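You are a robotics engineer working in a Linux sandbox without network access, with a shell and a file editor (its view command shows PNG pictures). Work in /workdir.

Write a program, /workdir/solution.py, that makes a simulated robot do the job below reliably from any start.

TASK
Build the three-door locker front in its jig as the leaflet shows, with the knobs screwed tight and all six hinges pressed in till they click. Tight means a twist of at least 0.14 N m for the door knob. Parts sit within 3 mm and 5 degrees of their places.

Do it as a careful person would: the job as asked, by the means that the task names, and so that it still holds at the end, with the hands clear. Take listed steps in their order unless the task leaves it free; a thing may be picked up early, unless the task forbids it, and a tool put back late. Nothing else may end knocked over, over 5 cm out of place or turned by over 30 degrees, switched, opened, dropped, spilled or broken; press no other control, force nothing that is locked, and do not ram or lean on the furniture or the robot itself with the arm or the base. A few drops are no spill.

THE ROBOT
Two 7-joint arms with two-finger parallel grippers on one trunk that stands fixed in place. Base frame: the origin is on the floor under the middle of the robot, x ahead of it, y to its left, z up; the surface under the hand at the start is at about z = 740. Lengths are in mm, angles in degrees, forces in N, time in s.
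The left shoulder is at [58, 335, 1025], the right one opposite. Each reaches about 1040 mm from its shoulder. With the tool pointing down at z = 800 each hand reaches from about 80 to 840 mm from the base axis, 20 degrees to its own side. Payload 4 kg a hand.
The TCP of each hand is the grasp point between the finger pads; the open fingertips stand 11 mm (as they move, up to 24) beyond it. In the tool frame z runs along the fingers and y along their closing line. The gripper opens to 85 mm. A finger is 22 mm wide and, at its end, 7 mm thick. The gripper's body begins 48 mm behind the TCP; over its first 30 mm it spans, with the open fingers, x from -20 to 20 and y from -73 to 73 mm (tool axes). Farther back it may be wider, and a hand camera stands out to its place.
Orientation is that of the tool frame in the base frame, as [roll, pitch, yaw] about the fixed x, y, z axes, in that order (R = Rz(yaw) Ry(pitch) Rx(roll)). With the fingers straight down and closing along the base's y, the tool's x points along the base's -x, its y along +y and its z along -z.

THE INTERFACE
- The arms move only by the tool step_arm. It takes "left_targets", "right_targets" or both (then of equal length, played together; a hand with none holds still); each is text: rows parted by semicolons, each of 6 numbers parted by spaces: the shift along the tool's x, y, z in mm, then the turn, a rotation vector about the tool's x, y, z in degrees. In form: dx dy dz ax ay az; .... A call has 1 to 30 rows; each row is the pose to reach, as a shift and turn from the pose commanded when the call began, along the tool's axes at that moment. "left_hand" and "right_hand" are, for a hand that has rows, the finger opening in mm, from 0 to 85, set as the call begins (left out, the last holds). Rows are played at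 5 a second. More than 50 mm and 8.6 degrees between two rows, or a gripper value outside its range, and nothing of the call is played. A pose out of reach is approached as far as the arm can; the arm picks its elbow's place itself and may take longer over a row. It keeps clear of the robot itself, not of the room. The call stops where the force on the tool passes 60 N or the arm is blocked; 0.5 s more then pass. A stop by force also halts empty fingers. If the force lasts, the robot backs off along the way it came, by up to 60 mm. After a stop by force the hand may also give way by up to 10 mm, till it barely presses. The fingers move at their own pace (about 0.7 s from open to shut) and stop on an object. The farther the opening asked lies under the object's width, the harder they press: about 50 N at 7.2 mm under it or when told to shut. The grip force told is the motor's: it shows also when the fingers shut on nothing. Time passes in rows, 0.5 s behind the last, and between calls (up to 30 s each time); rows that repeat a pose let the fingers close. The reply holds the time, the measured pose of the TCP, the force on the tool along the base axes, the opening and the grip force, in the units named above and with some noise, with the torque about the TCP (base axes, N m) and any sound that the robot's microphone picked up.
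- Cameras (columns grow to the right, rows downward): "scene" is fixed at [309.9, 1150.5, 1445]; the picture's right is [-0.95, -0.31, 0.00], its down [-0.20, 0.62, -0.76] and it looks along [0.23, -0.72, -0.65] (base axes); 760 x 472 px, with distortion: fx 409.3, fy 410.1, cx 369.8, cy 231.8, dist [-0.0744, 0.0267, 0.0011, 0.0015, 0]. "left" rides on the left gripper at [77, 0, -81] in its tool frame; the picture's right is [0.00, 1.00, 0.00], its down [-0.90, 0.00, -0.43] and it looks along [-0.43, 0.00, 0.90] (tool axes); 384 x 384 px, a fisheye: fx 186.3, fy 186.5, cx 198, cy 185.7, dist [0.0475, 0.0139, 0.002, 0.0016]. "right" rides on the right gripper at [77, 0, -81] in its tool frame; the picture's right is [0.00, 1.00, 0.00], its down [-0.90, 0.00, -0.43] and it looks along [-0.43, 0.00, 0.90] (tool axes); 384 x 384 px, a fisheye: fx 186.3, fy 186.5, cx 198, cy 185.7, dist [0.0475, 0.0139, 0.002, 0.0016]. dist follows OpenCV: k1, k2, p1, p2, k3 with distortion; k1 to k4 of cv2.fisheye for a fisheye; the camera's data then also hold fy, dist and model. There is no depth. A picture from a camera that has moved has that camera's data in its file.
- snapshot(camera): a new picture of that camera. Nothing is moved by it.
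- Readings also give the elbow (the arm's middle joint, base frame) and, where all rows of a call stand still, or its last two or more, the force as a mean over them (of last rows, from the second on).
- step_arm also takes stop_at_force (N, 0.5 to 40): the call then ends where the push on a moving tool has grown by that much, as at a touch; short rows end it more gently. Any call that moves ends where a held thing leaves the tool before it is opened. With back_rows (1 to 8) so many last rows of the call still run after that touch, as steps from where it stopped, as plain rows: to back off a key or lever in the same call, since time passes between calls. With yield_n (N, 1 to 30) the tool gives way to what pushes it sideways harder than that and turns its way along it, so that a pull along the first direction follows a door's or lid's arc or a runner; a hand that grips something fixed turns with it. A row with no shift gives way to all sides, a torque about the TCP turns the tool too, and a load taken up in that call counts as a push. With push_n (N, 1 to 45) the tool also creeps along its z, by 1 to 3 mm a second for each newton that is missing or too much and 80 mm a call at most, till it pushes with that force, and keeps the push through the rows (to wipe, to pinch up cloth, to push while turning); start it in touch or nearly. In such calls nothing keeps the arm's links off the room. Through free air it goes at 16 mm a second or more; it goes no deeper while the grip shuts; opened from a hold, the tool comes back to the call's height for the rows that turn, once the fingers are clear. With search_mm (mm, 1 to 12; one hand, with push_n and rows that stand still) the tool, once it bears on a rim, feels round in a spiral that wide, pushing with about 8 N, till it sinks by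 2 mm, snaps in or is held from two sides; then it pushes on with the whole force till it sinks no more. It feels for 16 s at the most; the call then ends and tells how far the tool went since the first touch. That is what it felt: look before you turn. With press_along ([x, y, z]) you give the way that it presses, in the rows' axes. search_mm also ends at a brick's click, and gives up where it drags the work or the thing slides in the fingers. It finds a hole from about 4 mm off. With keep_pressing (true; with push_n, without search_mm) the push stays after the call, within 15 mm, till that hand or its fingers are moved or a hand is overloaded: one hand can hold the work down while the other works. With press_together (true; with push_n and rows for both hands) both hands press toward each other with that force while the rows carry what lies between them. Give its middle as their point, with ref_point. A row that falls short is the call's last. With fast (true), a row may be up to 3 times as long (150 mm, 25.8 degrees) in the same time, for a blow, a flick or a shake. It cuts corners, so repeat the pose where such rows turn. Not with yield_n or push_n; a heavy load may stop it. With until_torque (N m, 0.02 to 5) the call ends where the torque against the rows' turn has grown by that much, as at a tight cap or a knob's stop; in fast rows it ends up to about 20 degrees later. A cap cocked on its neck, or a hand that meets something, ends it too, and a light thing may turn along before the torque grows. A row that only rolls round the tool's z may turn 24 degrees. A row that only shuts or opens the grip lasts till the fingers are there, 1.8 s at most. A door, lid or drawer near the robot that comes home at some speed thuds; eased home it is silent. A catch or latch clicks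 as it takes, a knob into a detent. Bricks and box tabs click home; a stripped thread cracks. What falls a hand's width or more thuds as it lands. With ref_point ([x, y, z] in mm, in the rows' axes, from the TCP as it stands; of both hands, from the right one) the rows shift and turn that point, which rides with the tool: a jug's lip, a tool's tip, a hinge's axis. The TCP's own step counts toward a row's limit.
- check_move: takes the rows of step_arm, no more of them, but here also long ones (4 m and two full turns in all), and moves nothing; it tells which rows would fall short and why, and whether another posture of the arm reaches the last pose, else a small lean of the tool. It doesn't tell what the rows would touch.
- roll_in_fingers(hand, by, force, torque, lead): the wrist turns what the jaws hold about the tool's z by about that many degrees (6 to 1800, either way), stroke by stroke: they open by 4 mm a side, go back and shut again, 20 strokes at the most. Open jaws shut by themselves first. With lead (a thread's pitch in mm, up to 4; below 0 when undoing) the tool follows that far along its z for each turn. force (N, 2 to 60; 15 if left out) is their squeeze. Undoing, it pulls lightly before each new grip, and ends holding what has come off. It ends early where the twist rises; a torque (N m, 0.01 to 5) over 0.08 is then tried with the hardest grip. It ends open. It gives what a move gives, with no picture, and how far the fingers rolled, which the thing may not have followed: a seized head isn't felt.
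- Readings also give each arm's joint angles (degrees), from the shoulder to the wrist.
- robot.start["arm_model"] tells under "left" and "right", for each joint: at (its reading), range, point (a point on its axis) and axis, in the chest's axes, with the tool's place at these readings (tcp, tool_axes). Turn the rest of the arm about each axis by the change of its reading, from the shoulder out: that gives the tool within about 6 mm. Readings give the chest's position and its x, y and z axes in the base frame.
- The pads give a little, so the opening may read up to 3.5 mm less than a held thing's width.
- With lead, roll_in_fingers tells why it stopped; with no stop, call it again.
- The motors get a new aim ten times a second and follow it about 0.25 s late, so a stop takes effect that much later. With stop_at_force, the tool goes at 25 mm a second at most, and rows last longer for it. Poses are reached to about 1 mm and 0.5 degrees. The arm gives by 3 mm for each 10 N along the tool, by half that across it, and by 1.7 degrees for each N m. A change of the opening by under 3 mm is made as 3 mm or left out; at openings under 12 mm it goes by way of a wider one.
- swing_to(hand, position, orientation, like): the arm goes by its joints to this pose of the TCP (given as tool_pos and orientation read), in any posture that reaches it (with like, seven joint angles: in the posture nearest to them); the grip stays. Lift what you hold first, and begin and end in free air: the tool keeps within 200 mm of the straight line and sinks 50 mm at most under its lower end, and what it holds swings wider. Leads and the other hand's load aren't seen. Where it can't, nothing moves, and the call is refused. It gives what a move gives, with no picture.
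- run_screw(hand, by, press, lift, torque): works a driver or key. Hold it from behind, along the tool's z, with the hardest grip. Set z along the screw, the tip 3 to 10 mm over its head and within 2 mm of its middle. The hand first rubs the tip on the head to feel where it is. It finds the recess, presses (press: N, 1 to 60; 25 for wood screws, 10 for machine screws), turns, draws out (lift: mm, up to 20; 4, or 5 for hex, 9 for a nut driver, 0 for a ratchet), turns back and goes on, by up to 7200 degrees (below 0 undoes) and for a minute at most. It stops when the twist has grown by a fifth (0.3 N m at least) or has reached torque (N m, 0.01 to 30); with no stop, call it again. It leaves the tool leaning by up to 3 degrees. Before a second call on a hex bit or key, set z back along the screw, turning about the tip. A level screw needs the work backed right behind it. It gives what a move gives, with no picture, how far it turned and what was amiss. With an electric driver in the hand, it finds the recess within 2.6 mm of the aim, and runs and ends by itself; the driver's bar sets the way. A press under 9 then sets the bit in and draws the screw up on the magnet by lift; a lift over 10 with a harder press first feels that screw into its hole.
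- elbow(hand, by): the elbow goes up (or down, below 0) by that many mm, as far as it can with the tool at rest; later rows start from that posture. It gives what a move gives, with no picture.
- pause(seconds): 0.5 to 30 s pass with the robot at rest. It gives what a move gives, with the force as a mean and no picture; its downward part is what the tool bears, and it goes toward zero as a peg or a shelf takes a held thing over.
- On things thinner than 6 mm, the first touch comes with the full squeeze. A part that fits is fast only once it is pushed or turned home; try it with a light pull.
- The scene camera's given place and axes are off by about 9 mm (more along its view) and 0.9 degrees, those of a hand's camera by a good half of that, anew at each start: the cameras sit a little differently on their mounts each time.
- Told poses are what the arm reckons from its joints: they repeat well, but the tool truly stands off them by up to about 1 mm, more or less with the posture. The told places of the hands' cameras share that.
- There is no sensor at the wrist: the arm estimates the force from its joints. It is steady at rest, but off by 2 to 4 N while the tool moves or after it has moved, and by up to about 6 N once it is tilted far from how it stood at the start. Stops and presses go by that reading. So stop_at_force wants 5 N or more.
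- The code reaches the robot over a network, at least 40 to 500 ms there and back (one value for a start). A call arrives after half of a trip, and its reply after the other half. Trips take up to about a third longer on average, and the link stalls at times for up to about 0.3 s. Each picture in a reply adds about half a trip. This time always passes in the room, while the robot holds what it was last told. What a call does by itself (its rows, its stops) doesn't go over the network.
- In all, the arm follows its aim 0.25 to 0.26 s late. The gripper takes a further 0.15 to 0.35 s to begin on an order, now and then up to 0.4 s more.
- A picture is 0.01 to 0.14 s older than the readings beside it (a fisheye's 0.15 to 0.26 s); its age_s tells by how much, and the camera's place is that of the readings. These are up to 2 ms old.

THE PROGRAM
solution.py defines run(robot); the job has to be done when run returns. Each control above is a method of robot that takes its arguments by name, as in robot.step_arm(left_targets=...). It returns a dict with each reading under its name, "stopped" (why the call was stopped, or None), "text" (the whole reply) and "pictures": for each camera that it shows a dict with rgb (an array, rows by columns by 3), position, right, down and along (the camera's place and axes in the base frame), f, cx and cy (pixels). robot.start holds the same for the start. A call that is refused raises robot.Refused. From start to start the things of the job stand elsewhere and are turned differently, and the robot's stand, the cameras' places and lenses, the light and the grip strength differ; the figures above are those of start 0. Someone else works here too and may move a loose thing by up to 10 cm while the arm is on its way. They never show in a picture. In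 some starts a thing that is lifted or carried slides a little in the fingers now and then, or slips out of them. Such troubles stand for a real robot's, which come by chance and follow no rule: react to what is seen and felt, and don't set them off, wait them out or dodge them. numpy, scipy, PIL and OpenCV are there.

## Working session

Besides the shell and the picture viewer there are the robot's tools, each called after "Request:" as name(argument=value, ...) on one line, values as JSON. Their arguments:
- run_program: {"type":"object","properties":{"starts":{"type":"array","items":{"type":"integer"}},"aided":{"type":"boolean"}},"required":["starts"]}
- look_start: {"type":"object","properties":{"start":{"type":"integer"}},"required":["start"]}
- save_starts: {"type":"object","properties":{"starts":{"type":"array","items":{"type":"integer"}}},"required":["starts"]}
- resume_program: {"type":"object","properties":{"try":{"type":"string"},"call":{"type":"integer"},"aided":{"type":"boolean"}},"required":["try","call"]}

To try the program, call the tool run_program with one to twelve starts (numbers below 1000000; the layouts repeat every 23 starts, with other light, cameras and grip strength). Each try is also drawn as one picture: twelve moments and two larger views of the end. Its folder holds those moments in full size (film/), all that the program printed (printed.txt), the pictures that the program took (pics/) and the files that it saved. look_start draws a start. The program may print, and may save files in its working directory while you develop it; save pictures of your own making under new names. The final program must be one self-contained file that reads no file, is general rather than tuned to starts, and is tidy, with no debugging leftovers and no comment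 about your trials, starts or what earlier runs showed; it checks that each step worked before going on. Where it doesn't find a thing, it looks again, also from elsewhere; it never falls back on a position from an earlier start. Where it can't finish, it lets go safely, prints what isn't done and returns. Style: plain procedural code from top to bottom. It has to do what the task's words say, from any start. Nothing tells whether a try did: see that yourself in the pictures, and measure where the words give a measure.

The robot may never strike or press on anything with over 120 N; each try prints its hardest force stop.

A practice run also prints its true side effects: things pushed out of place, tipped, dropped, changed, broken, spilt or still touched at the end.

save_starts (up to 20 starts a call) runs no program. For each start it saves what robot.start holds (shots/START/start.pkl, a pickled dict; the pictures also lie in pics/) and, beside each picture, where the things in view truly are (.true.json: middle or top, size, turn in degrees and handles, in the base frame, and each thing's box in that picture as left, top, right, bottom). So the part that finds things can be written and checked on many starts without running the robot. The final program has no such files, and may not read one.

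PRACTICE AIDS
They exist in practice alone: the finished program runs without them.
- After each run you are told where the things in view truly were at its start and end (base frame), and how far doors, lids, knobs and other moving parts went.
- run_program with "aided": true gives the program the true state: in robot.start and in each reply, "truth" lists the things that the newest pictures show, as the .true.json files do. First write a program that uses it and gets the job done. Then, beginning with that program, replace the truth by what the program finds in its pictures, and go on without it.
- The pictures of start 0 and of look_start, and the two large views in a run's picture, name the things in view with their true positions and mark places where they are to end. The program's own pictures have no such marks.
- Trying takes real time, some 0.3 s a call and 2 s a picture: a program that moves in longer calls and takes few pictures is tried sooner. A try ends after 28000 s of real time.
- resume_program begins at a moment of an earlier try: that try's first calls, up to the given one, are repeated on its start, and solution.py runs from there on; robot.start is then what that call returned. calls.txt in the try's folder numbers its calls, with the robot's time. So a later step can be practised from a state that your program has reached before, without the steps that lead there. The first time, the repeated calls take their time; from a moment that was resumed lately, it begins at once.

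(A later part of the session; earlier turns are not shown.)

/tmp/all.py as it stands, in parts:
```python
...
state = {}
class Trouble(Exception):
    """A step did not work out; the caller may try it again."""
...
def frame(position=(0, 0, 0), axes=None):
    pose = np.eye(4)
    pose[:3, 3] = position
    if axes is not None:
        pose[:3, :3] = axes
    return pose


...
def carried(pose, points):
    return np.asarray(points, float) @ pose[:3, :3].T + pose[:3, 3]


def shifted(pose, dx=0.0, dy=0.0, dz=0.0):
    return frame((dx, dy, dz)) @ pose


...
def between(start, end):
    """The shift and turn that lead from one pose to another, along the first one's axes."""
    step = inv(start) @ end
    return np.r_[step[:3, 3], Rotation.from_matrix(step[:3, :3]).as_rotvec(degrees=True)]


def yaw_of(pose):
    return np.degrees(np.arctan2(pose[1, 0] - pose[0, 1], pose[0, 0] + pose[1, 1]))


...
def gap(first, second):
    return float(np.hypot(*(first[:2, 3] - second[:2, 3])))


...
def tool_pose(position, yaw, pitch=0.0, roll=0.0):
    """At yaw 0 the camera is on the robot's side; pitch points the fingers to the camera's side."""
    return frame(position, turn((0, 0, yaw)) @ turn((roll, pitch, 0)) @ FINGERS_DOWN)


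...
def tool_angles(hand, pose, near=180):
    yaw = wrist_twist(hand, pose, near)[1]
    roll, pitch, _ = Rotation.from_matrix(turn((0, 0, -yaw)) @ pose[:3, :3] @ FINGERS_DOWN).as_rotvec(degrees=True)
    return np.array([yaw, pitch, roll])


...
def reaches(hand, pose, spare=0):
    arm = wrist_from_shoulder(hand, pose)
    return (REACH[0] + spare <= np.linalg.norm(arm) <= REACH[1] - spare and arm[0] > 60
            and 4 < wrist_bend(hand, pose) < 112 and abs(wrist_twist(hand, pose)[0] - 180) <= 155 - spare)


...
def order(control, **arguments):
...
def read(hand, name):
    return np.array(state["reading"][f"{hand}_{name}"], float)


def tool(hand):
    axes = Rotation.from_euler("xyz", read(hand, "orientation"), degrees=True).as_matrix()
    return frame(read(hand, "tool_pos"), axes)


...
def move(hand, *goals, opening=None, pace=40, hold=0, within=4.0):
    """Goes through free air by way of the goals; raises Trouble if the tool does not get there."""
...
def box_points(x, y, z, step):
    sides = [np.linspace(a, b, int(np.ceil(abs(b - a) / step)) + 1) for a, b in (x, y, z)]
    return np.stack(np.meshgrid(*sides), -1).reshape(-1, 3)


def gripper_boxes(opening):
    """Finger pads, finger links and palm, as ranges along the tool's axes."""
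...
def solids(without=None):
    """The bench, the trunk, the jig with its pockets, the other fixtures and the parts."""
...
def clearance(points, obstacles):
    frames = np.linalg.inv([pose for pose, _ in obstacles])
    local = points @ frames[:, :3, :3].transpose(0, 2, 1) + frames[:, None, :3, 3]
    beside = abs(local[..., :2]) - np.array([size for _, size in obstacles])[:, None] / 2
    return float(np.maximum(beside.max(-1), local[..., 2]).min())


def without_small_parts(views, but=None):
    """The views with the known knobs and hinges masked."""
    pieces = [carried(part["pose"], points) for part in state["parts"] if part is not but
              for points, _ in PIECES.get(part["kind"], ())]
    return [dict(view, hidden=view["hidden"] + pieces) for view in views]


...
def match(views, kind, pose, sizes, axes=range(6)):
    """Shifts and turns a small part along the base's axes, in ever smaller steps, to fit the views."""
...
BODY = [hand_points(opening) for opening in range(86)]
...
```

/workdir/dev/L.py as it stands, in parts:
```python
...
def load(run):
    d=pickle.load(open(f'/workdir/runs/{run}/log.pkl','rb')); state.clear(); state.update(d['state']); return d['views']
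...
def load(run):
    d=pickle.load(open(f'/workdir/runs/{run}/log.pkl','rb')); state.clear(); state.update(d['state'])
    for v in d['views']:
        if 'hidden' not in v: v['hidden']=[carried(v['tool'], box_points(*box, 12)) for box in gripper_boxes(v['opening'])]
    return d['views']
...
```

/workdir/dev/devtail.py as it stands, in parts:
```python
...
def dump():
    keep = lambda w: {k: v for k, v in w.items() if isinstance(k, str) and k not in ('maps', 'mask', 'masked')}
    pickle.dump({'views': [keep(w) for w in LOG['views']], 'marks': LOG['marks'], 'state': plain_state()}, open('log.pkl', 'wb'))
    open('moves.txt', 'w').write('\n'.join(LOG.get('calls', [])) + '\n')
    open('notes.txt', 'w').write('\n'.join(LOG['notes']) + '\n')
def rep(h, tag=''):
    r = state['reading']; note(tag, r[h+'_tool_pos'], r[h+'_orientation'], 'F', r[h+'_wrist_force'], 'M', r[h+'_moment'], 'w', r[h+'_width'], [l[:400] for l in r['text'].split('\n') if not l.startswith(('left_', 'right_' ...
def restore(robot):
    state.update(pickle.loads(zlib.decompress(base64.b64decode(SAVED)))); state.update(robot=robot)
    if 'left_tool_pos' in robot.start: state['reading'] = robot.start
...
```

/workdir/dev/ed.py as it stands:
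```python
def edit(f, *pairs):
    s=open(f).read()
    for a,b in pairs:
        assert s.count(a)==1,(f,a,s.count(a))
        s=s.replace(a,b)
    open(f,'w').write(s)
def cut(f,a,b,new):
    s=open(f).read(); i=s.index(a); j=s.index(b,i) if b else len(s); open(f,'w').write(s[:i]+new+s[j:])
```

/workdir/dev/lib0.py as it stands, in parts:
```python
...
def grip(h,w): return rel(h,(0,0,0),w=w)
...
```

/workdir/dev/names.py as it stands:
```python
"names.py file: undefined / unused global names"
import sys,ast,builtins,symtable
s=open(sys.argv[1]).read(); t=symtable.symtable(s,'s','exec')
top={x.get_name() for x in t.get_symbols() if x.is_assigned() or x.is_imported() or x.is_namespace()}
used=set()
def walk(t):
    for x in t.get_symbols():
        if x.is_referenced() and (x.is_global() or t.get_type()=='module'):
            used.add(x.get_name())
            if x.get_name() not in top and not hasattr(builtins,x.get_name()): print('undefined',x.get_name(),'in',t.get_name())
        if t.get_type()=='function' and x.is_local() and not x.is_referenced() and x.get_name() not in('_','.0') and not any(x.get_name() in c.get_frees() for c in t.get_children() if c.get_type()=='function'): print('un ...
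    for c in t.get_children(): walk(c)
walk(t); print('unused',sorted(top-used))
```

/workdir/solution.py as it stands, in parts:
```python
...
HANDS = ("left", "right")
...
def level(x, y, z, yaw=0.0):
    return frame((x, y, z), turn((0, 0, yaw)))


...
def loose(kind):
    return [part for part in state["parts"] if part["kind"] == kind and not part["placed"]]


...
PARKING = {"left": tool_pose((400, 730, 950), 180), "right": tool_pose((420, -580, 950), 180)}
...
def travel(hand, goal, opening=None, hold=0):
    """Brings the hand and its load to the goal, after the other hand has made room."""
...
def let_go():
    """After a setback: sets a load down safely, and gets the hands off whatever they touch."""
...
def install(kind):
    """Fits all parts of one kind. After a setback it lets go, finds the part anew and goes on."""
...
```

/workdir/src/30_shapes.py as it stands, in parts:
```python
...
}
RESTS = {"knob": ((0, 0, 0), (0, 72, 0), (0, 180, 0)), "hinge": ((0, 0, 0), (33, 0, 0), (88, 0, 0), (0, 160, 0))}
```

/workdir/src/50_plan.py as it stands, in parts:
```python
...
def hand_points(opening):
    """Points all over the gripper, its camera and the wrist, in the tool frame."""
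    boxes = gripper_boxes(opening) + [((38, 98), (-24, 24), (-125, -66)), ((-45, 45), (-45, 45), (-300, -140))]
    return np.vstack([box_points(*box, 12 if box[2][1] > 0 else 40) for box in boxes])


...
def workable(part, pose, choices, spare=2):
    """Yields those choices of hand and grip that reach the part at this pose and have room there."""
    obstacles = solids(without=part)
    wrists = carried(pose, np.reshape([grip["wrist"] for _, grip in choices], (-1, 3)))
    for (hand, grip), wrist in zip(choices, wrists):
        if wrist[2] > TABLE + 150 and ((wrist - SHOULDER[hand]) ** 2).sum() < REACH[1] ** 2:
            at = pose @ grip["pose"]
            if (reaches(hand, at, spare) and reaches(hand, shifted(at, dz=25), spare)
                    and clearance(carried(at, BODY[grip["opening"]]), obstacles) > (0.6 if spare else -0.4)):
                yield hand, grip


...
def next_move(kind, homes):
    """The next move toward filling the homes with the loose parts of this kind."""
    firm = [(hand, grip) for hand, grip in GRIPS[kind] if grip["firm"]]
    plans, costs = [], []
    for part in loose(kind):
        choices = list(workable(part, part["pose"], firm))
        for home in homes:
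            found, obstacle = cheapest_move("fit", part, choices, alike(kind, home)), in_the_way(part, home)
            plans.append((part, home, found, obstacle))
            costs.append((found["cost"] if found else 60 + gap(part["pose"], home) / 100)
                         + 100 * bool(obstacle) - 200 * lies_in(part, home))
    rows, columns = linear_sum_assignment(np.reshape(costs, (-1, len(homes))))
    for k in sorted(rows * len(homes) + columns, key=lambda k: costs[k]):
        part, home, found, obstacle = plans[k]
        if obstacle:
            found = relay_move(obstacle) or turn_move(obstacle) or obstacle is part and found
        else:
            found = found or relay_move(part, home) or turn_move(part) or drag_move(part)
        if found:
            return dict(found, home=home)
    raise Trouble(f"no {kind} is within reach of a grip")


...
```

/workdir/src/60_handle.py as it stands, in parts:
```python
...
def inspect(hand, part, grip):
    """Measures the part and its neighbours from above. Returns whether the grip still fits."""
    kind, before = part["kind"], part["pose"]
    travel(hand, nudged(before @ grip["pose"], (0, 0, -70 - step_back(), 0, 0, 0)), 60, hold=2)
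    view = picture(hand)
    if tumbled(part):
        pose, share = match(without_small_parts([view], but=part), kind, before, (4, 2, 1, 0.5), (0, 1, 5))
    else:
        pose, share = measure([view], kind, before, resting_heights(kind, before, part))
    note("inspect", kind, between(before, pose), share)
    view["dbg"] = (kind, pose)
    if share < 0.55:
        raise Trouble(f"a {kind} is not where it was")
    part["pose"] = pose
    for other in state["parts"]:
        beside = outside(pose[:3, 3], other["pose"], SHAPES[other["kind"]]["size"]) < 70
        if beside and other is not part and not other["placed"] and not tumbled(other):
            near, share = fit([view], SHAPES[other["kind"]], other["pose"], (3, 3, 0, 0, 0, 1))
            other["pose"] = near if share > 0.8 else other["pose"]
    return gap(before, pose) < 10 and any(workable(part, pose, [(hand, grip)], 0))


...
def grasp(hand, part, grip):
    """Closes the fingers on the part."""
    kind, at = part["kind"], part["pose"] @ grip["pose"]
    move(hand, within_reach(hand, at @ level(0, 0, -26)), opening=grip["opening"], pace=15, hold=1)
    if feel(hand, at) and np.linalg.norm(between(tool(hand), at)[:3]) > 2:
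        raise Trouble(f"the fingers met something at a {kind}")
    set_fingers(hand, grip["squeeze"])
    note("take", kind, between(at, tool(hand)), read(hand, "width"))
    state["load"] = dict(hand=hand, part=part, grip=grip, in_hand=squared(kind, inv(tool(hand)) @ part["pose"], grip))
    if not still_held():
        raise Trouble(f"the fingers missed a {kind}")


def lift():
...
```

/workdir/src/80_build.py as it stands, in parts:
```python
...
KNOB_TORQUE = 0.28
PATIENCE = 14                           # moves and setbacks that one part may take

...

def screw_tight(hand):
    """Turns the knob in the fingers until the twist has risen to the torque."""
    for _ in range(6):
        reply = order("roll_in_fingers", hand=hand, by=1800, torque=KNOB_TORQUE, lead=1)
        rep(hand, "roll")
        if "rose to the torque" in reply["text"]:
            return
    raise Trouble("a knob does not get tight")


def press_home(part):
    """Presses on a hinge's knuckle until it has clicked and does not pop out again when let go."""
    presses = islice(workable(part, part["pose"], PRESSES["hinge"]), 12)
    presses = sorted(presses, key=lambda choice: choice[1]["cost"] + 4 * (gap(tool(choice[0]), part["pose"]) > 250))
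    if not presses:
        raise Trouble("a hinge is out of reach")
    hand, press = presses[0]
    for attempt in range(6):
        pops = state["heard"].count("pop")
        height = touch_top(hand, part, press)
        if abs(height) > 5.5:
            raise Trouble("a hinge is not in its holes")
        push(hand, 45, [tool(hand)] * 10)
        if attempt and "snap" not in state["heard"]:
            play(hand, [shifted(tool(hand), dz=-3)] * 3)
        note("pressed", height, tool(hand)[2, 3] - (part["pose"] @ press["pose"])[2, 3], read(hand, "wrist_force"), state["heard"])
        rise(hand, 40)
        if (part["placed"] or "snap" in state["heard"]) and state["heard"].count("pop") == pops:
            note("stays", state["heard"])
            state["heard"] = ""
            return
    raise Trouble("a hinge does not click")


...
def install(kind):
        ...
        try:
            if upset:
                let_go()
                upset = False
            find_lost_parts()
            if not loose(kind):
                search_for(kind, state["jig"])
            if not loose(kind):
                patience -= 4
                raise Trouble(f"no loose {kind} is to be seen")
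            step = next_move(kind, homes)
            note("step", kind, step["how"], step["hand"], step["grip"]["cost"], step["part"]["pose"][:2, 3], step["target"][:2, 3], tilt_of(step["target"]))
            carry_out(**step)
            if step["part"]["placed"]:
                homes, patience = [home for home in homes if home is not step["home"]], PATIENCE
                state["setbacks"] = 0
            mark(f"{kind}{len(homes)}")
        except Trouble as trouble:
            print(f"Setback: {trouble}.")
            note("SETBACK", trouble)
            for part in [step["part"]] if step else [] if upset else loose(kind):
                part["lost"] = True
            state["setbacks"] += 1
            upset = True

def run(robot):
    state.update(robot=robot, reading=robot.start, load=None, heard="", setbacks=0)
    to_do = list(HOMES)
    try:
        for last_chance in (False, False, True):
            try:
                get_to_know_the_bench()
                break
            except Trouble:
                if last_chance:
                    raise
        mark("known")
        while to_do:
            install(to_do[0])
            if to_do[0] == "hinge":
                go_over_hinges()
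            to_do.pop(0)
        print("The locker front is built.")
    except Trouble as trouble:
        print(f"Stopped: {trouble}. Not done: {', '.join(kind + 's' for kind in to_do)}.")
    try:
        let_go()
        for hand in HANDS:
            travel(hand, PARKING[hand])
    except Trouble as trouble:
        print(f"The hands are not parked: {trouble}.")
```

View /workdir/m.png

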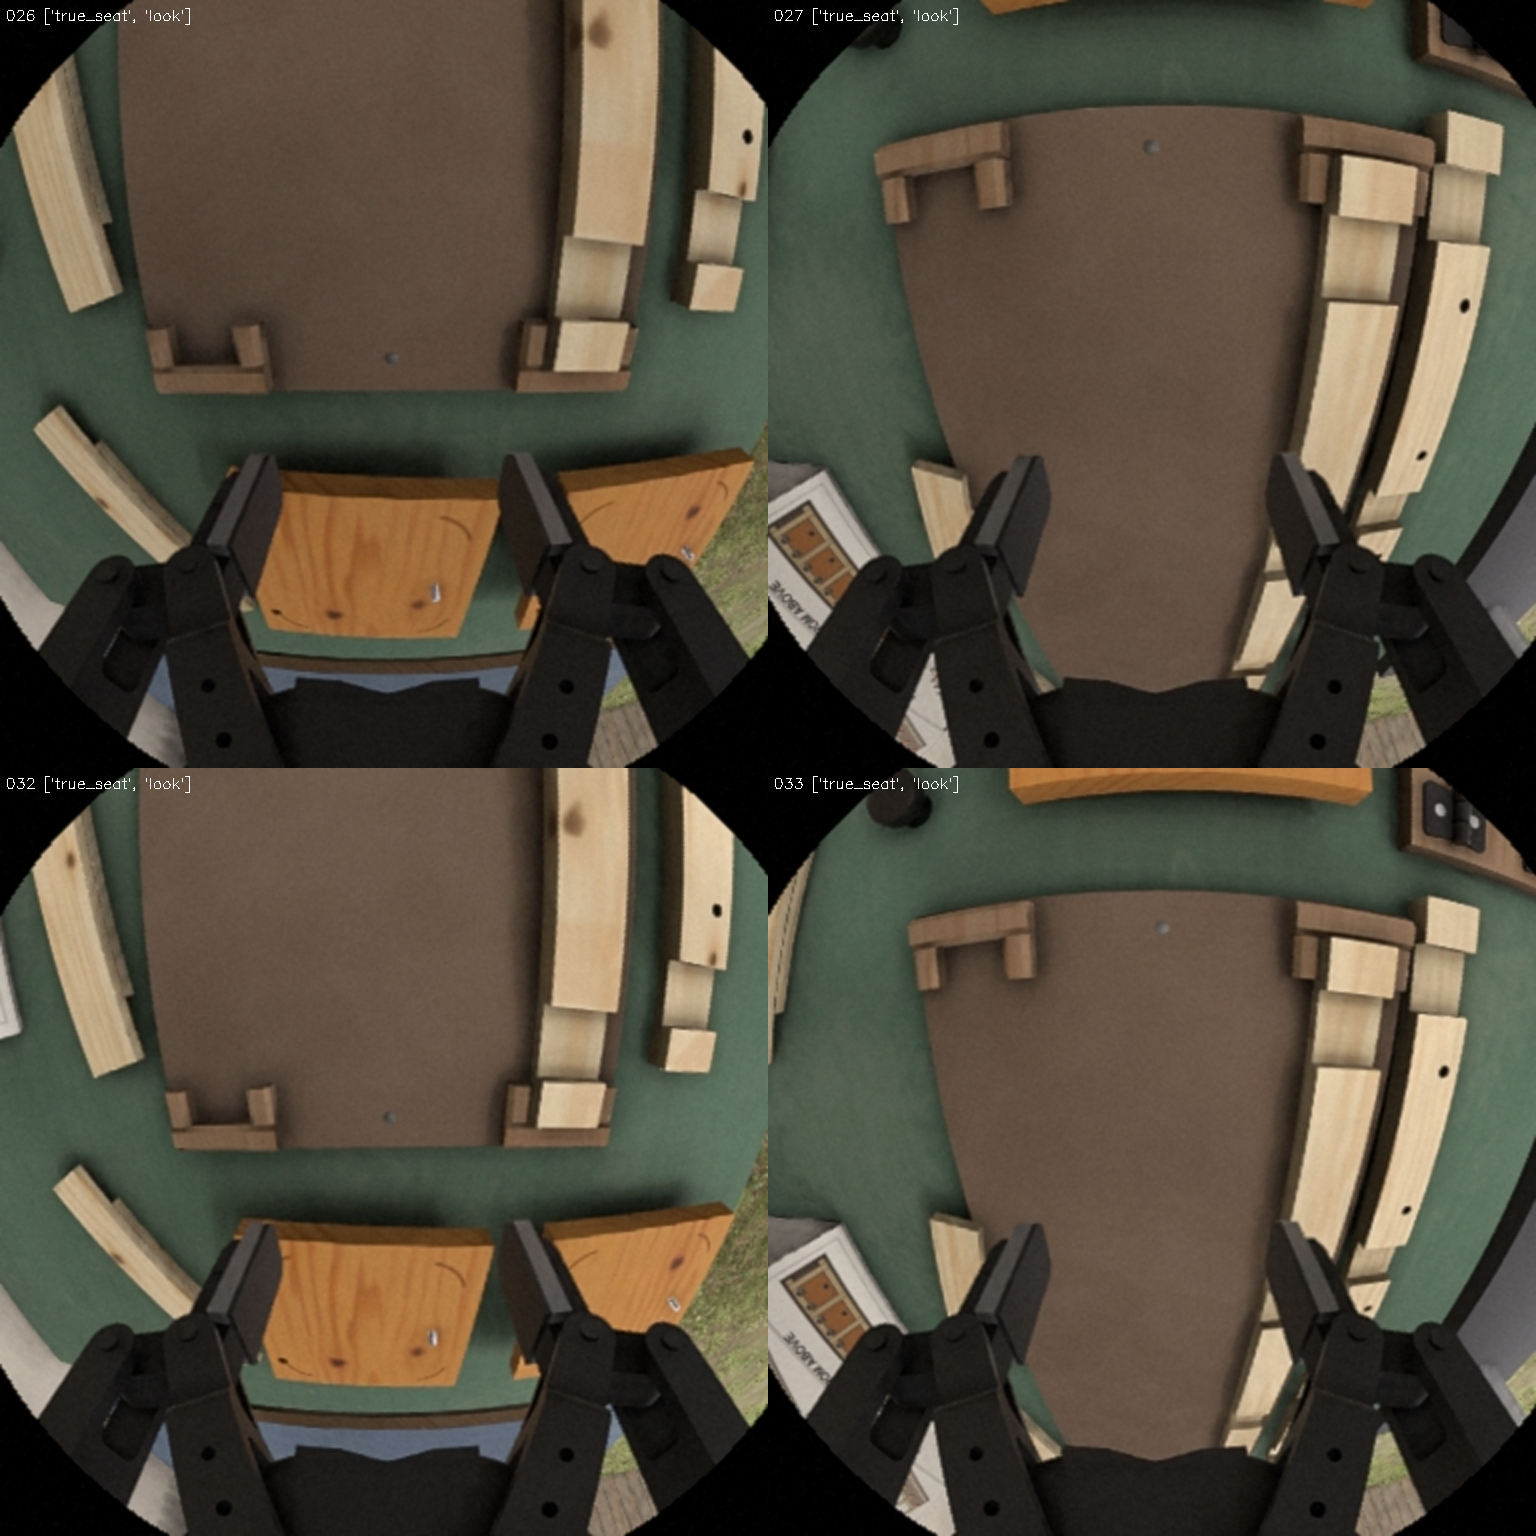

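```bash
cd /workdir && cat > dev/t14.py <<'EOF'
exec(open('/workdir/dev/L.py').read())
V=load('023_start21')
d=pickle.load(open('/workdir/runs/023_start21/log.pkl','rb')); print(list(d['marks']))
knob=[p for p in state['parts'] if p['kind']=='knob' and not p['placed']]
state['parts']=[p for p in state['parts'] if p['kind']!='knob' or p['placed']]
for pos,yaw in (((543.2,-119.7,770.5),-238),((552,-119.6,769.4),-254),((555.2,-117,769.9),-264)):
    at=tool_pose(pos,yaw,60)
    res=[]
    for box in gripper_boxes(44.7)+[((38, 98), (-24, 24), (-125, -66)), ((-45, 45), (-45, 45), (-300, -140))]:
        P=carried(at,box_points(*box,3))
        for o in solids(): res.append((round(clearance(P,[o]),1),np.round(box).tolist(),o[0][:3,3].round(),o[1]))
    for r in sorted(res,key=lambda r:r[0])[:5]: print(r)
    print()
for f in state['fixtures']: print(f[0][:3,3],yaw_of(f[0]),f[1])
EOF
python3 dev/t14.py; grep -n "^270 \|^311 \|^325 \|^339 \|^269 " runs/023_start21/moves.txt
```

```text
['known', 'plain rail0', 'drilled rail0', 'stile3', 'stile2', 'stile1', 'stile0', 'door2', 'door1', 'door0', 'knob2']
(-3.4, [[-38, 38], [-42, 42], [-140, -52]], array([550., -33., 767.]), (36, 222))
(1.6, [[-38, 38], [-42, 42], [-140, -52]], array([456., 261., 767.]), (36, 674))
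(3.6, [[-38, 38], [-42, 42], [-140, -52]], array([457., -76., 760.]), (69, 38))
(4.2, [[-20.0, 20.0], [0.0, -63.0], [-78.0, -36.0]], array([550., -33., 767.]), (36, 222))
(8.5, [[-15.0, 15.0], [-16.0, -53.0], [-36.0, -14.0]], array([550., -33., 767.]), (36, 222))

(-4.3, [[-38, 38], [-42, 42], [-140, -52]], array([550., -33., 767.]), (36, 222))
(2.5, [[-38, 38], [-42, 42], [-140, -52]], array([457., -76., 760.]), (69, 38))
(6.8, [[-20.0, 20.0], [0.0, -63.0], [-78.0, -36.0]], array([550., -33., 767.]), (36, 222))
(8.9, [[-11.0, 11.0], [22.0, 30.0], [-14.0, 22.0]], array([  0.,   0., 740.]), (9000, 9000))
(8.9, [[-11.0, 11.0], [-22.0, -30.0], [-14.0, 22.0]], array([  0.,   0., 740.]), (9000, 9000))

(-2.5, [[-38, 38], [-42, 42], [-140, -52]], array([550., -33., 767.]), (36, 222))
(3.9, [[-15.0, 15.0], [-16.0, -53.0], [-36.0, -14.0]], array([643., -75., 760.]), (69, 38))
(8.1, [[-15.0, 15.0], [16.0, 53.0], [-36.0, -14.0]], array([457., -76., 760.]), (69, 38))
(9.4, [[-11.0, 11.0], [22.0, 30.0], [-14.0, 22.0]], array([  0.,   0., 740.]), (9000, 9000))
(9.4, [[-11.0, 11.0], [-22.0, -30.0], [-14.0, 22.0]], array([  0.,   0., 740.]), (9000, 9000))

[ 367. -216.  754.] 0.0 (126, 164)
[853.99 290.38 870.9 ] -3.8262241905952483 (320, 440)
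[ 538.77 -217.17  762.  ] 2.018266313966558 (100, 100)
[569.13 738.62 762.  ] -2.8708414105404616 (100, 100)
[379.34 738.31 762.  ] 2.1691414792703103 (100, 100)
193:269 t651 grasp/move step r [ 537.6 -111.   775.2] [-238.   60.    0.] r574 J[  81.   79.   56.   81.    0.   57. -109.] E[ 134.   78. 1097.] F[-0.9 -0.9  2.5] w44.7 
194:270 t653 carry_out/grasp step r [ 543.2 -119.7  770.5] [-238.   60.    0.] r569 J[  80.   80.   56.   82.    1.   54. -109.] E[ 139.   77. 1095.] F[-0.1 -1.2  1.8] w44.7 ["stopped in row 6 (right hand): the force on the tool changed by as much as was asked; the commanded pose now lies on the row's line, as far along as the tool got"]
220:311 t778 carry_out/grasp step r [ 552.  -119.6  769.4] [-254.   59.   -0.] r638 J[  67.   80.   46.   63.    6.   76. -119.] E[ 228.   49. 1097.] F[ 0.4 -0.7  4.7] w44.4 ["stopped in row 8 (right hand): the force on the tool changed by as much as was asked; the commanded pose now lies on the row's line, as far along as the tool got"]
229:325 t805 carry_out/grasp step r [ 551.1 -119.7  769.4] [-254.   59.   -0.] r639 J[  69.   82.   53.   63.   -1.   76. -114.] E[ 214.   58. 1080.] F[ 0.9 -1.9  2.8] w44.7 ["stopped in row 8 (right hand): the force on the tool changed by as much as was asked; the commanded pose now lies on the row's line, as far along as the tool got"]
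238:339 t834 carry_out/grasp step r [ 555.2 -117.   769.9] [-264.   60.   -0.] r682 J[  63.   86.   56.   48.   -7.   92. -116.] E[ 258.   40. 1048.] F[-0.1  1.4  1.7] w44.7 ["stopped in row 6 (right hand): the force on the tool changed by as much as was asked; the commanded pose now lies on the row's line, as far along as the tool got"]
```

```bash
cd /workdir && cp -r src dev/src_023 && cat > /tmp/p.py <<'EOF'
exec(open('/workdir/dev/ed.py').read())
edit('30_shapes.py',('''RESTS = {"knob": ((0, 0, 0), (0, 72, 0), (0, 180, 0)), "hinge": ((0, 0, 0), (33, 0, 0), (88, 0, 0), (0, 160, 0))}''',
'''RESTS = {"knob": ((0, 0, 0), (0, 72, 0), (0, 180, 0)),
         "hinge": ((0, 0, 0), (33, 0, 0), (88, 0, 0), (0, 160, 0), (0, 180, 0))}'''))
edit('50_plan.py',('''    """Points all over the gripper, its camera and the wrist, in the tool frame."""
    boxes = gripper_boxes(opening) + [((38, 98), (-24, 24), (-125, -66)), ((-45, 45), (-45, 45), (-300, -140))]
    return np.vstack([box_points(*box, 12 if box[2][1] > 0 else 40) for box in boxes])
''','''    """Points on the wrist and along the edges of the gripper and its camera, in the tool frame."""
    found = [box_points((-45, 45), (-45, 45), (-300, -140), 45)]
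    for box in gripper_boxes(opening) + [((38, 98), (-24, 24), (-125, -66))]:
        points = box_points(*box, 12)
        found.append(points[np.isclose(points[..., None], box).sum((1, 2)) > 1])
    return np.vstack(found)
'''),
('''            if (reaches(hand, at, spare) and reaches(hand, shifted(at, dz=25), spare)
''','''            if (reaches(hand, at, spare) and reaches(hand, shifted(at, dz=25), spare)
                    and not any((abs(between(at, tried)) < (6, 6, 6, 15, 15, 15)).all() for tried in state["tried"])
'''),
('''            return dict(found, home=home)
    raise Trouble''','''            return dict(found, home=home)
    state["tried"] = []
    raise Trouble'''))
edit('60_handle.py',('''        pose, share = match(without_small_parts([view], but=part), kind, before, (4, 2, 1, 0.5), (0, 1, 5))
''','''        pose, share = match(without_small_parts([view], but=part), kind, before, (4, 2, 1), (0, 1))
        pose, share = before, share * (gap(before, pose) < 8)
'''),
('''    """Closes the fingers on the part."""
    kind, at = part["kind"], part["pose"] @ grip["pose"]
''','''    """Closes the fingers on the part. A grip that fails stays noted, so that another is chosen next."""
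    kind, at = part["kind"], part["pose"] @ grip["pose"]
    state["tried"].append(at)
'''),
('''        raise Trouble(f"the fingers missed a {kind}")
''','''        raise Trouble(f"the fingers missed a {kind}")
    state["tried"].pop()
'''))
cut('80_build.py','def screw_tight','def press_home','''def screw_tight(hand, centre):
    """Turns the knob in the fingers, centred anew after each turn, until the twist has risen to the torque."""
    for _ in range(12):
        reply = order("roll_in_fingers", hand=hand, by=360, torque=KNOB_TORQUE, lead=1)
        rep(hand, "roll")
        if "rose to the torque" in reply["text"]:
            return
        if read(hand, "width") < 35:
            break
        move(hand, tool_pose(centre, tool_angles(hand, tool(hand))[0]), pace=10, hold=1)
    raise Trouble("a knob does not get tight")


''')
edit('80_build.py',('screw_tight(hand)\n        if kind','screw_tight(hand, (target @ grip["pose"])[:3, 3])\n        if kind'),
('PATIENCE = 14','PATIENCE = 20'),('state["setbacks"] = 0\n','state.update(setbacks=0, tried=[])\n'),
('heard="", setbacks=0)','heard="", setbacks=0, tried=[])'),('patience -= 4','patience -= 6'))
EOF
cat dev/ed.py; python3 /tmp/p.py && cat dev/chkplan.py | head -30
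```

```text
def edit(f, *pairs):
    s=open(f).read()
    for a,b in pairs:
        assert s.count(a)==1,(f,a,s.count(a))
        s=s.replace(a,b)
    open(f,'w').write(s)
def cut(f,a,b,new):
    s=open(f).read(); i=s.index(a); j=s.index(b,i) if b else len(s); open(f,'w').write(s[:i]+new+s[j:])Traceback (most recent call last):
  File "/tmp/p.py", line 2, in <module>
    edit('30_shapes.py',('''RESTS = {"knob": ((0, 0, 0), (0, 72, 0), (0, 180, 0)), "hinge": ((0, 0, 0), (33, 0, 0), (88, 0, 0), (0, 160, 0))}''',
    ~~~~^^^^^^^^^^^^^^^^^^^^^^^^^^^^^^^^^^^^^^^^^^^^^^^^^^^^^^^^^^^^^^^^^^^^^^^^^^^^^^^^^^^^^^^^^^^^^^^^^^^^^^^^^^^^^^^^^^^^^^^^^^^^^^^^^^^^^^^^^
    '''RESTS = {"knob": ((0, 0, 0), (0, 72, 0), (0, 180, 0)),
    ^^^^^^^^^^^^^^^^^^^^^^^^^^^^^^^^^^^^^^^^^^^^^^^^^^^^^^^^^
             "hinge": ((0, 0, 0), (33, 0, 0), (88, 0, 0), (0, 160, 0), (0, 180, 0))}'''))
             ^^^^^^^^^^^^^^^^^^^^^^^^^^^^^^^^^^^^^^^^^^^^^^^^^^^^^^^^^^^^^^^^^^^^^^^^^^^^
  File "<string>", line 2, in edit
FileNotFoundError: [Errno 2] No such file or directory: '30_shapes.py'
```

```bash
cd /workdir/src && python3 /tmp/p.py && cd .. && cat dev/chkplan.py | head -40; sed -i 's/state.clear(); state.update(d\[.state.\])$/state.clear(); state.update(d["state"]); state.setdefault("tried",[]); state.setdefault("setbacks",0)/' dev/L.py; sed -i 's/; state.update(robot=robot)$/; state.update(robot=robot); state.setdefault("tried",[])/' dev/devtail.py; python3 - <<'EOF'
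exec(open('/workdir/dev/L.py').read())
print(len(BODY[44]),len(BODY[85]),len(BODY[0]))
EOF
```

```text
exec(open('/workdir/dev/L.py').read())
import time,os
note=lambda *a:None
for run in sys.argv[1:]:
    s=int(run.split('start')[1]); f=f'/workdir/dev/stock{s}.pkl'
    if not os.path.exists(f):
        V=load(run); sv=V[:20]; state.update(jig=jig_of(s),parts=[],fixtures=[]); state['cast']={h:np.zeros(2) for h in HANDS}
        for h in HANDS: balance_white([v for v in sv if v['hand']==h][:2])
        take_stock(sv); pickle.dump({k:state[k] for k in ('jig','parts','fixtures','leaflet')},open(f,'wb'))
    state.clear(); state.update(pickle.load(open(f,'rb'))); t0=time.time(); out=[]
    for kind in ("plain rail","drilled rail","stile","door","knob","hinge"):
        homes=homes_of(kind); o=kind[:5]+':'
        while homes and len(o)<90:
            try: m=next_move(kind,homes)
            except Trouble: o+=f' FAIL{len(homes)}'; break
            o+=f" {m['hand'][0].upper()}{m['grip']['cost']:.0f}"+({'relay':'>'+m['part']['kind'][0],'drag':f"~{gap(m['part']['pose'],m['target']):.0f}",'fit':''}[m['how']])
            m['part']['pose']=m['target']
            if m['how']=='fit': m['part']['placed']=True; homes=[h for h in homes if h is not m['home']]
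        out.append(o)
    print(s,' | '.join(out),round(time.time()-t0))
389 389 373
```

```bash
cd /workdir && sed -i "s/state.update(pickle.load(open(f,'rb')));/state.update(pickle.load(open(f,'rb')),tried=[]);/" dev/chkplan.py && (timeout 560 python3 dev/chkplan.py 010_start{0..5} > /tmp/a.txt & timeout 560 python3 dev/chkplan.py 010_start{6..11} > /tmp/b.txt; wait; cat /tmp/a.txt /tmp/b.txt)
```

```text
0 plain: L0 | drill: L20 | stile: L0 L8 R16 L16 | door: R0 L0 L0 | knob: R0 R15>k L0 R15>k L0 | hinge: R0 L0 L0 L0 L0 L0 4
1 plain: R4 | drill: L0 | stile: L0 R4 L8 L20 | door: R0 L0 L0 | knob: R0 R0>k L0 R0>k L0 | hinge: L0 L0 R0 L0 L0 L0 4
2 plain: L0 | drill: L0 | stile: L0 L20 L84>s R0 L43~96 L20>s L0 | door: R0 L0 L0 | knob: R0 R0>k L0 R15>k L0 | hinge: L0 L0 L0 L0 L0 L0 8
3 plain: R0 | drill: L0 | stile: L0 L12 L20 R20 | door: R0 L0 L0 | knob: R0 R0>k L0 R0>k L0 | hinge: R0 L0 L0 L0 L0 L0 4
4 plain: L0 | drill: L0 | stile: L0 R16 L16 R20 | door: L0 R0 L0 | knob: R0 R0 R0>k L0 | hinge: R0 R0 L0 L0 L6 R12 3
5 plain: R0 | drill: L0 | stile: R0 L0 L0 L8 | door: R0 L0 L0 | knob: R0 R0 R0>k L0 | hinge: R0 R0 L0 L0 L0 L0 4
6 plain: L0 | drill: L0 | stile: L0 L4 R20 L8>d L16 | door: L0 L0 L0 | knob: R0 L15>k L0 R15>k L0 | hinge: L0 L0 L0 L0 L0 L0 5
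7 plain: L0 | drill: L0 | stile: L20 L25 L18~56 L57>s L0 R35>s R4 | door: R0 L0 L0 | knob: R0 R0>k L0 R0>k L0 | hinge: R0 L0 L0 L0 L0 L0 7
8 plain: R4 | drill: L20 | stile: L0 L15 L16 L26~120 L8 | door: R0 L0 L0 | knob: R0 R0>k L0 R0>k L0 | hinge: L0 L0 R0 L0 L0 FAIL1 5
9 plain: R0 | drill: FAIL1 | stile: L0 L0 L4 R4 | door: R0 L0 L0 | knob: R0 R0 R0>k L0 | hinge: R0 L0 L0 L0 L0 L0 4
10 plain: L0 | drill: L20 | stile: L16 L20 L20>s L0 R26~120 L24>s L0 | door: R0 L0 L0 | knob: L0 R0 L15>k L0 | hinge: L0 L0 L0 L0 L0 L0 7
11 plain: L0 | drill: L0 | stile: L0 R20 L37>s R0 L0>d L57>s L8 | door: L0 L0 R0 | knob: R0 R0>k L0 R15>k L0 | hinge: R0 L0 L0 L0 L0 L0 7
```

```bash
cd /workdir && cat > dev/mk2.py <<'EOF'
"mk2.py experiment run:mark:call ... -> solution.py; the saved state is chosen by the time at that call"
import sys,glob,pickle,zlib,base64,re
s=''.join(open(f).read() for f in sorted(glob.glob('/workdir/src/[0-9]*.py')))+open('/workdir/dev/devtail.py').read()
S={}
for a in sys.argv[2:]:
    run,mark,call=a.split(':')
    b=pickle.load(open(f'/workdir/runs/{run}/log.pkl','rb'))['marks'][mark]; st=pickle.loads(b)
    call=call or st['calls']; t=[float(l.split()[1][1:]) for l in open(f'/workdir/runs/{run}/moves.txt') if l.split() and int(l.split()[0])<=int(call)][-1]
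    S[t]=(run,int(call),base64.b64encode(zlib.compress(b)).decode()); print(run,'mark at',st['calls'],'resume at',call,'t',t)
s+=f'SAVES={S!r}\n'+'''
_homes_of=homes_of
def homes_of(kind): return [h for h in _homes_of(kind) if not any(p['placed'] and p['kind']==kind and gap(p['pose'],h)<10 for p in state['parts'])]
def restore2(robot):
    global SAVED
    run,call,SAVED=SAVES[min(SAVES,key=lambda t:abs(t-robot.start['t']))]; restore(robot); state['calls']=call; return run
'''+open(sys.argv[1]).read()
compile(s,'s','exec'); open('/workdir/solution.py','w').write(s)
EOF
cat > dev/e11.py <<'EOF'
QUIET=True
def run(robot):
    which=restore2(robot)
    try:
        if which.endswith('21'):
            p=min(loose('knob'),key=lambda p:gap(p['pose'],level(706,-172,0))); p.update(lost=True,pose=level(560,-135,800))
            let_go(); install('knob')
        else:
            for p in loose('hinge'): p['lost']=True
            let_go(); install('hinge')
        let_go()
        for hand in HANDS: travel(hand, PARKING[hand])
    except Trouble as t: print('STOP',t)
    finally: dump()
EOF
python3 dev/mk2.py dev/e11.py 023_start21:knob2:256 023_start19:hinge1: && python3 dev/names.py solution.py
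```

```text
023_start21 mark at 362 resume at 256 t 626.0
023_start19 mark at 556 resume at 556 t 1684.0
unused local step in box_points
unused local sign in straight_edge
unused local dx in straight_edge
unused local dy in straight_edge
unused local sign in box_edges
unused local corners in box_edges
unused local radius in round_edges
unused local sign in round_edges
unused local normals in round_edges
unused local placed in fit
unused local in_sight in fit
unused local agreeing in fit
unused local placed in errors
unused local swell in errors
unused local k in genexpr
unused local x in rings
unused local kind in loose
unused local but in without_small_parts
unused local pieces in without_small_parts
unused local floor in match_any_rest
unused local depth in grips_of
unused local roll in grips_of
unused local kind in presses_of
unused local pose in alike
unused local spot in set_down
unused local axes in set_down
unused local height in look_down_on
unused local yaw in look_down_on
unused local keep in dump
undefined SAVED in restore
unused ['DOOR_HOLE_X', 'grips_of', 'hand_points', 'presses_of', 'run', 'time', 'turning_grips_of']
```

```bash
cd /workdir && sed -i "s/p=min(loose('knob'),key=lambda p:gap(p\['pose'\],level(706,-172,0)))/p=min(loose('knob'),key=lambda p:gap(p['pose'],level(322,43,0)))/" dev/e11.py && python3 dev/mk2.py dev/e11.py 023_start21:knob2:256 023_start19:hinge1:
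```

```text
023_start21 mark at 362 resume at 256 t 626.0
023_start19 mark at 556 resume at 556 t 1684.0
```

Request:
resume_program(try="023_start21", call=256)

```text
start 21: the program ran to its end; ended at 1513 s after 220 calls; force stops 0; side effects: none; picture: runs/024_start21/film.png
truly, at the start (base frame, mm): plain rail middle [281.0, 481.0, 749.0], turned -88.0 degrees; drilled rail middle [371.0, 266.0, 749.0], turned -89.0 degrees; stile middle [780.0, 619.0, 749.0], turned -123.0 degrees; stile middle [715.0, 397.0, 749.0], turned -5.0 degrees; stile middle [705.0, 128.0, 749.0], turned 5.0 degrees; stile middle [826.0, -80.0, 749.0], turned 30.0 degrees; locker door middle [380.0, 738.0, 777.0], turned -88.0 degrees; locker door middle [570.0, 738.0, 777.0], turned -93.0 degrees; locker door middle [540.0, -218.0, 777.0], turned -88.0 degrees; door knob middle [723.0, -88.0, 753.0], turned -87.0 degrees; door knob middle [666.0, -119.0, 753.0], turned -73.0 degrees; door knob middle [707.0, -174.0, 753.0], turned -102.0 degrees; knock-in hinge middle [325.0, -156.0, 755.0], turned -90.0 degrees; knock-in hinge middle [325.0, -218.0, 755.0], turned -90.0 degrees; knock-in hinge middle [325.0, -280.0, 755.0], turned -90.0 degrees; knock-in hinge middle [399.0, -156.0, 755.0], turned -90.0 degrees
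truly, at the end (base frame, mm): plain rail middle [456.0, 261.0, 758.0], turned -90.0 degrees; drilled rail middle [643.0, 261.0, 758.0], turned -90.0 degrees; stile middle [550.0, 555.0, 758.0], turned -90.0 degrees; stile middle [550.0, 358.0, 758.0], turned -90.0 degrees; stile middle [549.0, 162.0, 758.0], turned 90.0 degrees; stile middle [549.0, -34.0, 758.0], turned 90.0 degrees; locker door middle [550.0, 261.0, 763.0], turned -90.0 degrees; locker door middle [550.0, 458.0, 763.0], turned -89.0 degrees; locker door middle [548.0, 64.0, 763.0], turned -90.0 degrees; door knob middle [504.0, 261.0, 780.0], turned -85.0 degrees; door knob middle [502.0, 64.0, 780.0], turned -71.0 degrees; door knob middle [504.0, 457.0, 780.0], turned 126.0 degrees; knock-in hinge middle [325.0, -156.0, 755.0], turned -90.0 degrees; knock-in hinge middle [325.0, -218.0, 755.0], turned -90.0 degrees; knock-in hinge middle [325.0, -280.0, 755.0], turned -90.0 degrees; knock-in hinge middle [399.0, -156.0, 755.0], turned -90.0 degrees
Setback: the right hand did not get where it was sent (out of reach).
Setback: the fingers met something at a knob.
Setback: the fingers met something at a knob.
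```

Request:
resume_program(try="023_start19", call=556)

```text
start 19: the program ran to its end; ended at 1960 s after 164 calls; force stops 0; side effects: none; picture: runs/025_start19/film.png
truly, at the start (base frame, mm): plain rail middle [309.0, 225.0, 749.0], turned -92.0 degrees; drilled rail middle [389.0, 244.0, 749.0], turned -87.0 degrees; stile middle [724.0, 716.0, 749.0], turned -9.0 degrees; stile middle [729.0, 379.0, 749.0], turned -14.0 degrees; stile middle [744.0, 140.0, 749.0], turned -16.0 degrees; stile middle [788.0, -128.0, 749.0], turned -45.0 degrees; locker door middle [380.0, 738.0, 777.0], turned -88.0 degrees; locker door middle [570.0, 738.0, 777.0], turned -93.0 degrees; locker door middle [540.0, -218.0, 777.0], turned -88.0 degrees; door knob middle [656.0, -118.0, 753.0], turned -122.0 degrees; door knob middle [651.0, -191.0, 753.0], turned 162.0 degrees; door knob middle [685.0, -290.0, 753.0], turned -81.0 degrees; knock-in hinge middle [325.0, -156.0, 755.0], turned -90.0 degrees; knock-in hinge middle [325.0, -218.0, 755.0], turned -90.0 degrees; knock-in hinge middle [325.0, -280.0, 755.0], turned -90.0 degrees; knock-in hinge middle [399.0, -156.0, 755.0], turned -90.0 degrees
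truly, at the end (base frame, mm): plain rail middle [456.0, 261.0, 758.0], turned -90.0 degrees; drilled rail middle [643.0, 261.0, 758.0], turned -90.0 degrees; stile middle [549.0, 555.0, 758.0], turned -90.0 degrees; stile middle [550.0, 358.0, 758.0], turned -90.0 degrees; stile middle [550.0, 162.0, 758.0], turned -90.0 degrees; stile middle [550.0, -34.0, 758.0], turned -90.0 degrees; locker door middle [550.0, 261.0, 763.0], turned -90.0 degrees; locker door middle [550.0, 457.0, 763.0], turned -90.0 degrees; locker door middle [550.0, 64.0, 763.0], turned -90.0 degrees; door knob middle [504.0, 456.0, 780.0], turned -122.0 degrees; door knob middle [504.0, 64.0, 780.0], turned 163.0 degrees; door knob middle [504.0, 261.0, 780.0], turned -79.0 degrees; knock-in hinge middle [625.0, 409.0, 768.0], turned -89.0 degrees; knock-in hinge middle [625.0, 113.0, 768.0], turned -90.0 degrees; knock-in hinge middle [625.0, 17.0, 768.0], turned -91.0 degrees; knock-in hinge middle [625.0, 309.0, 768.0], turned -90.0 degrees
Setback: the left hand did not get where it was sent (stopped in row 21 (left hand): the held thing left the tool; the commanded pose is now the measured one).
Setback: the fingers missed a hinge.
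```

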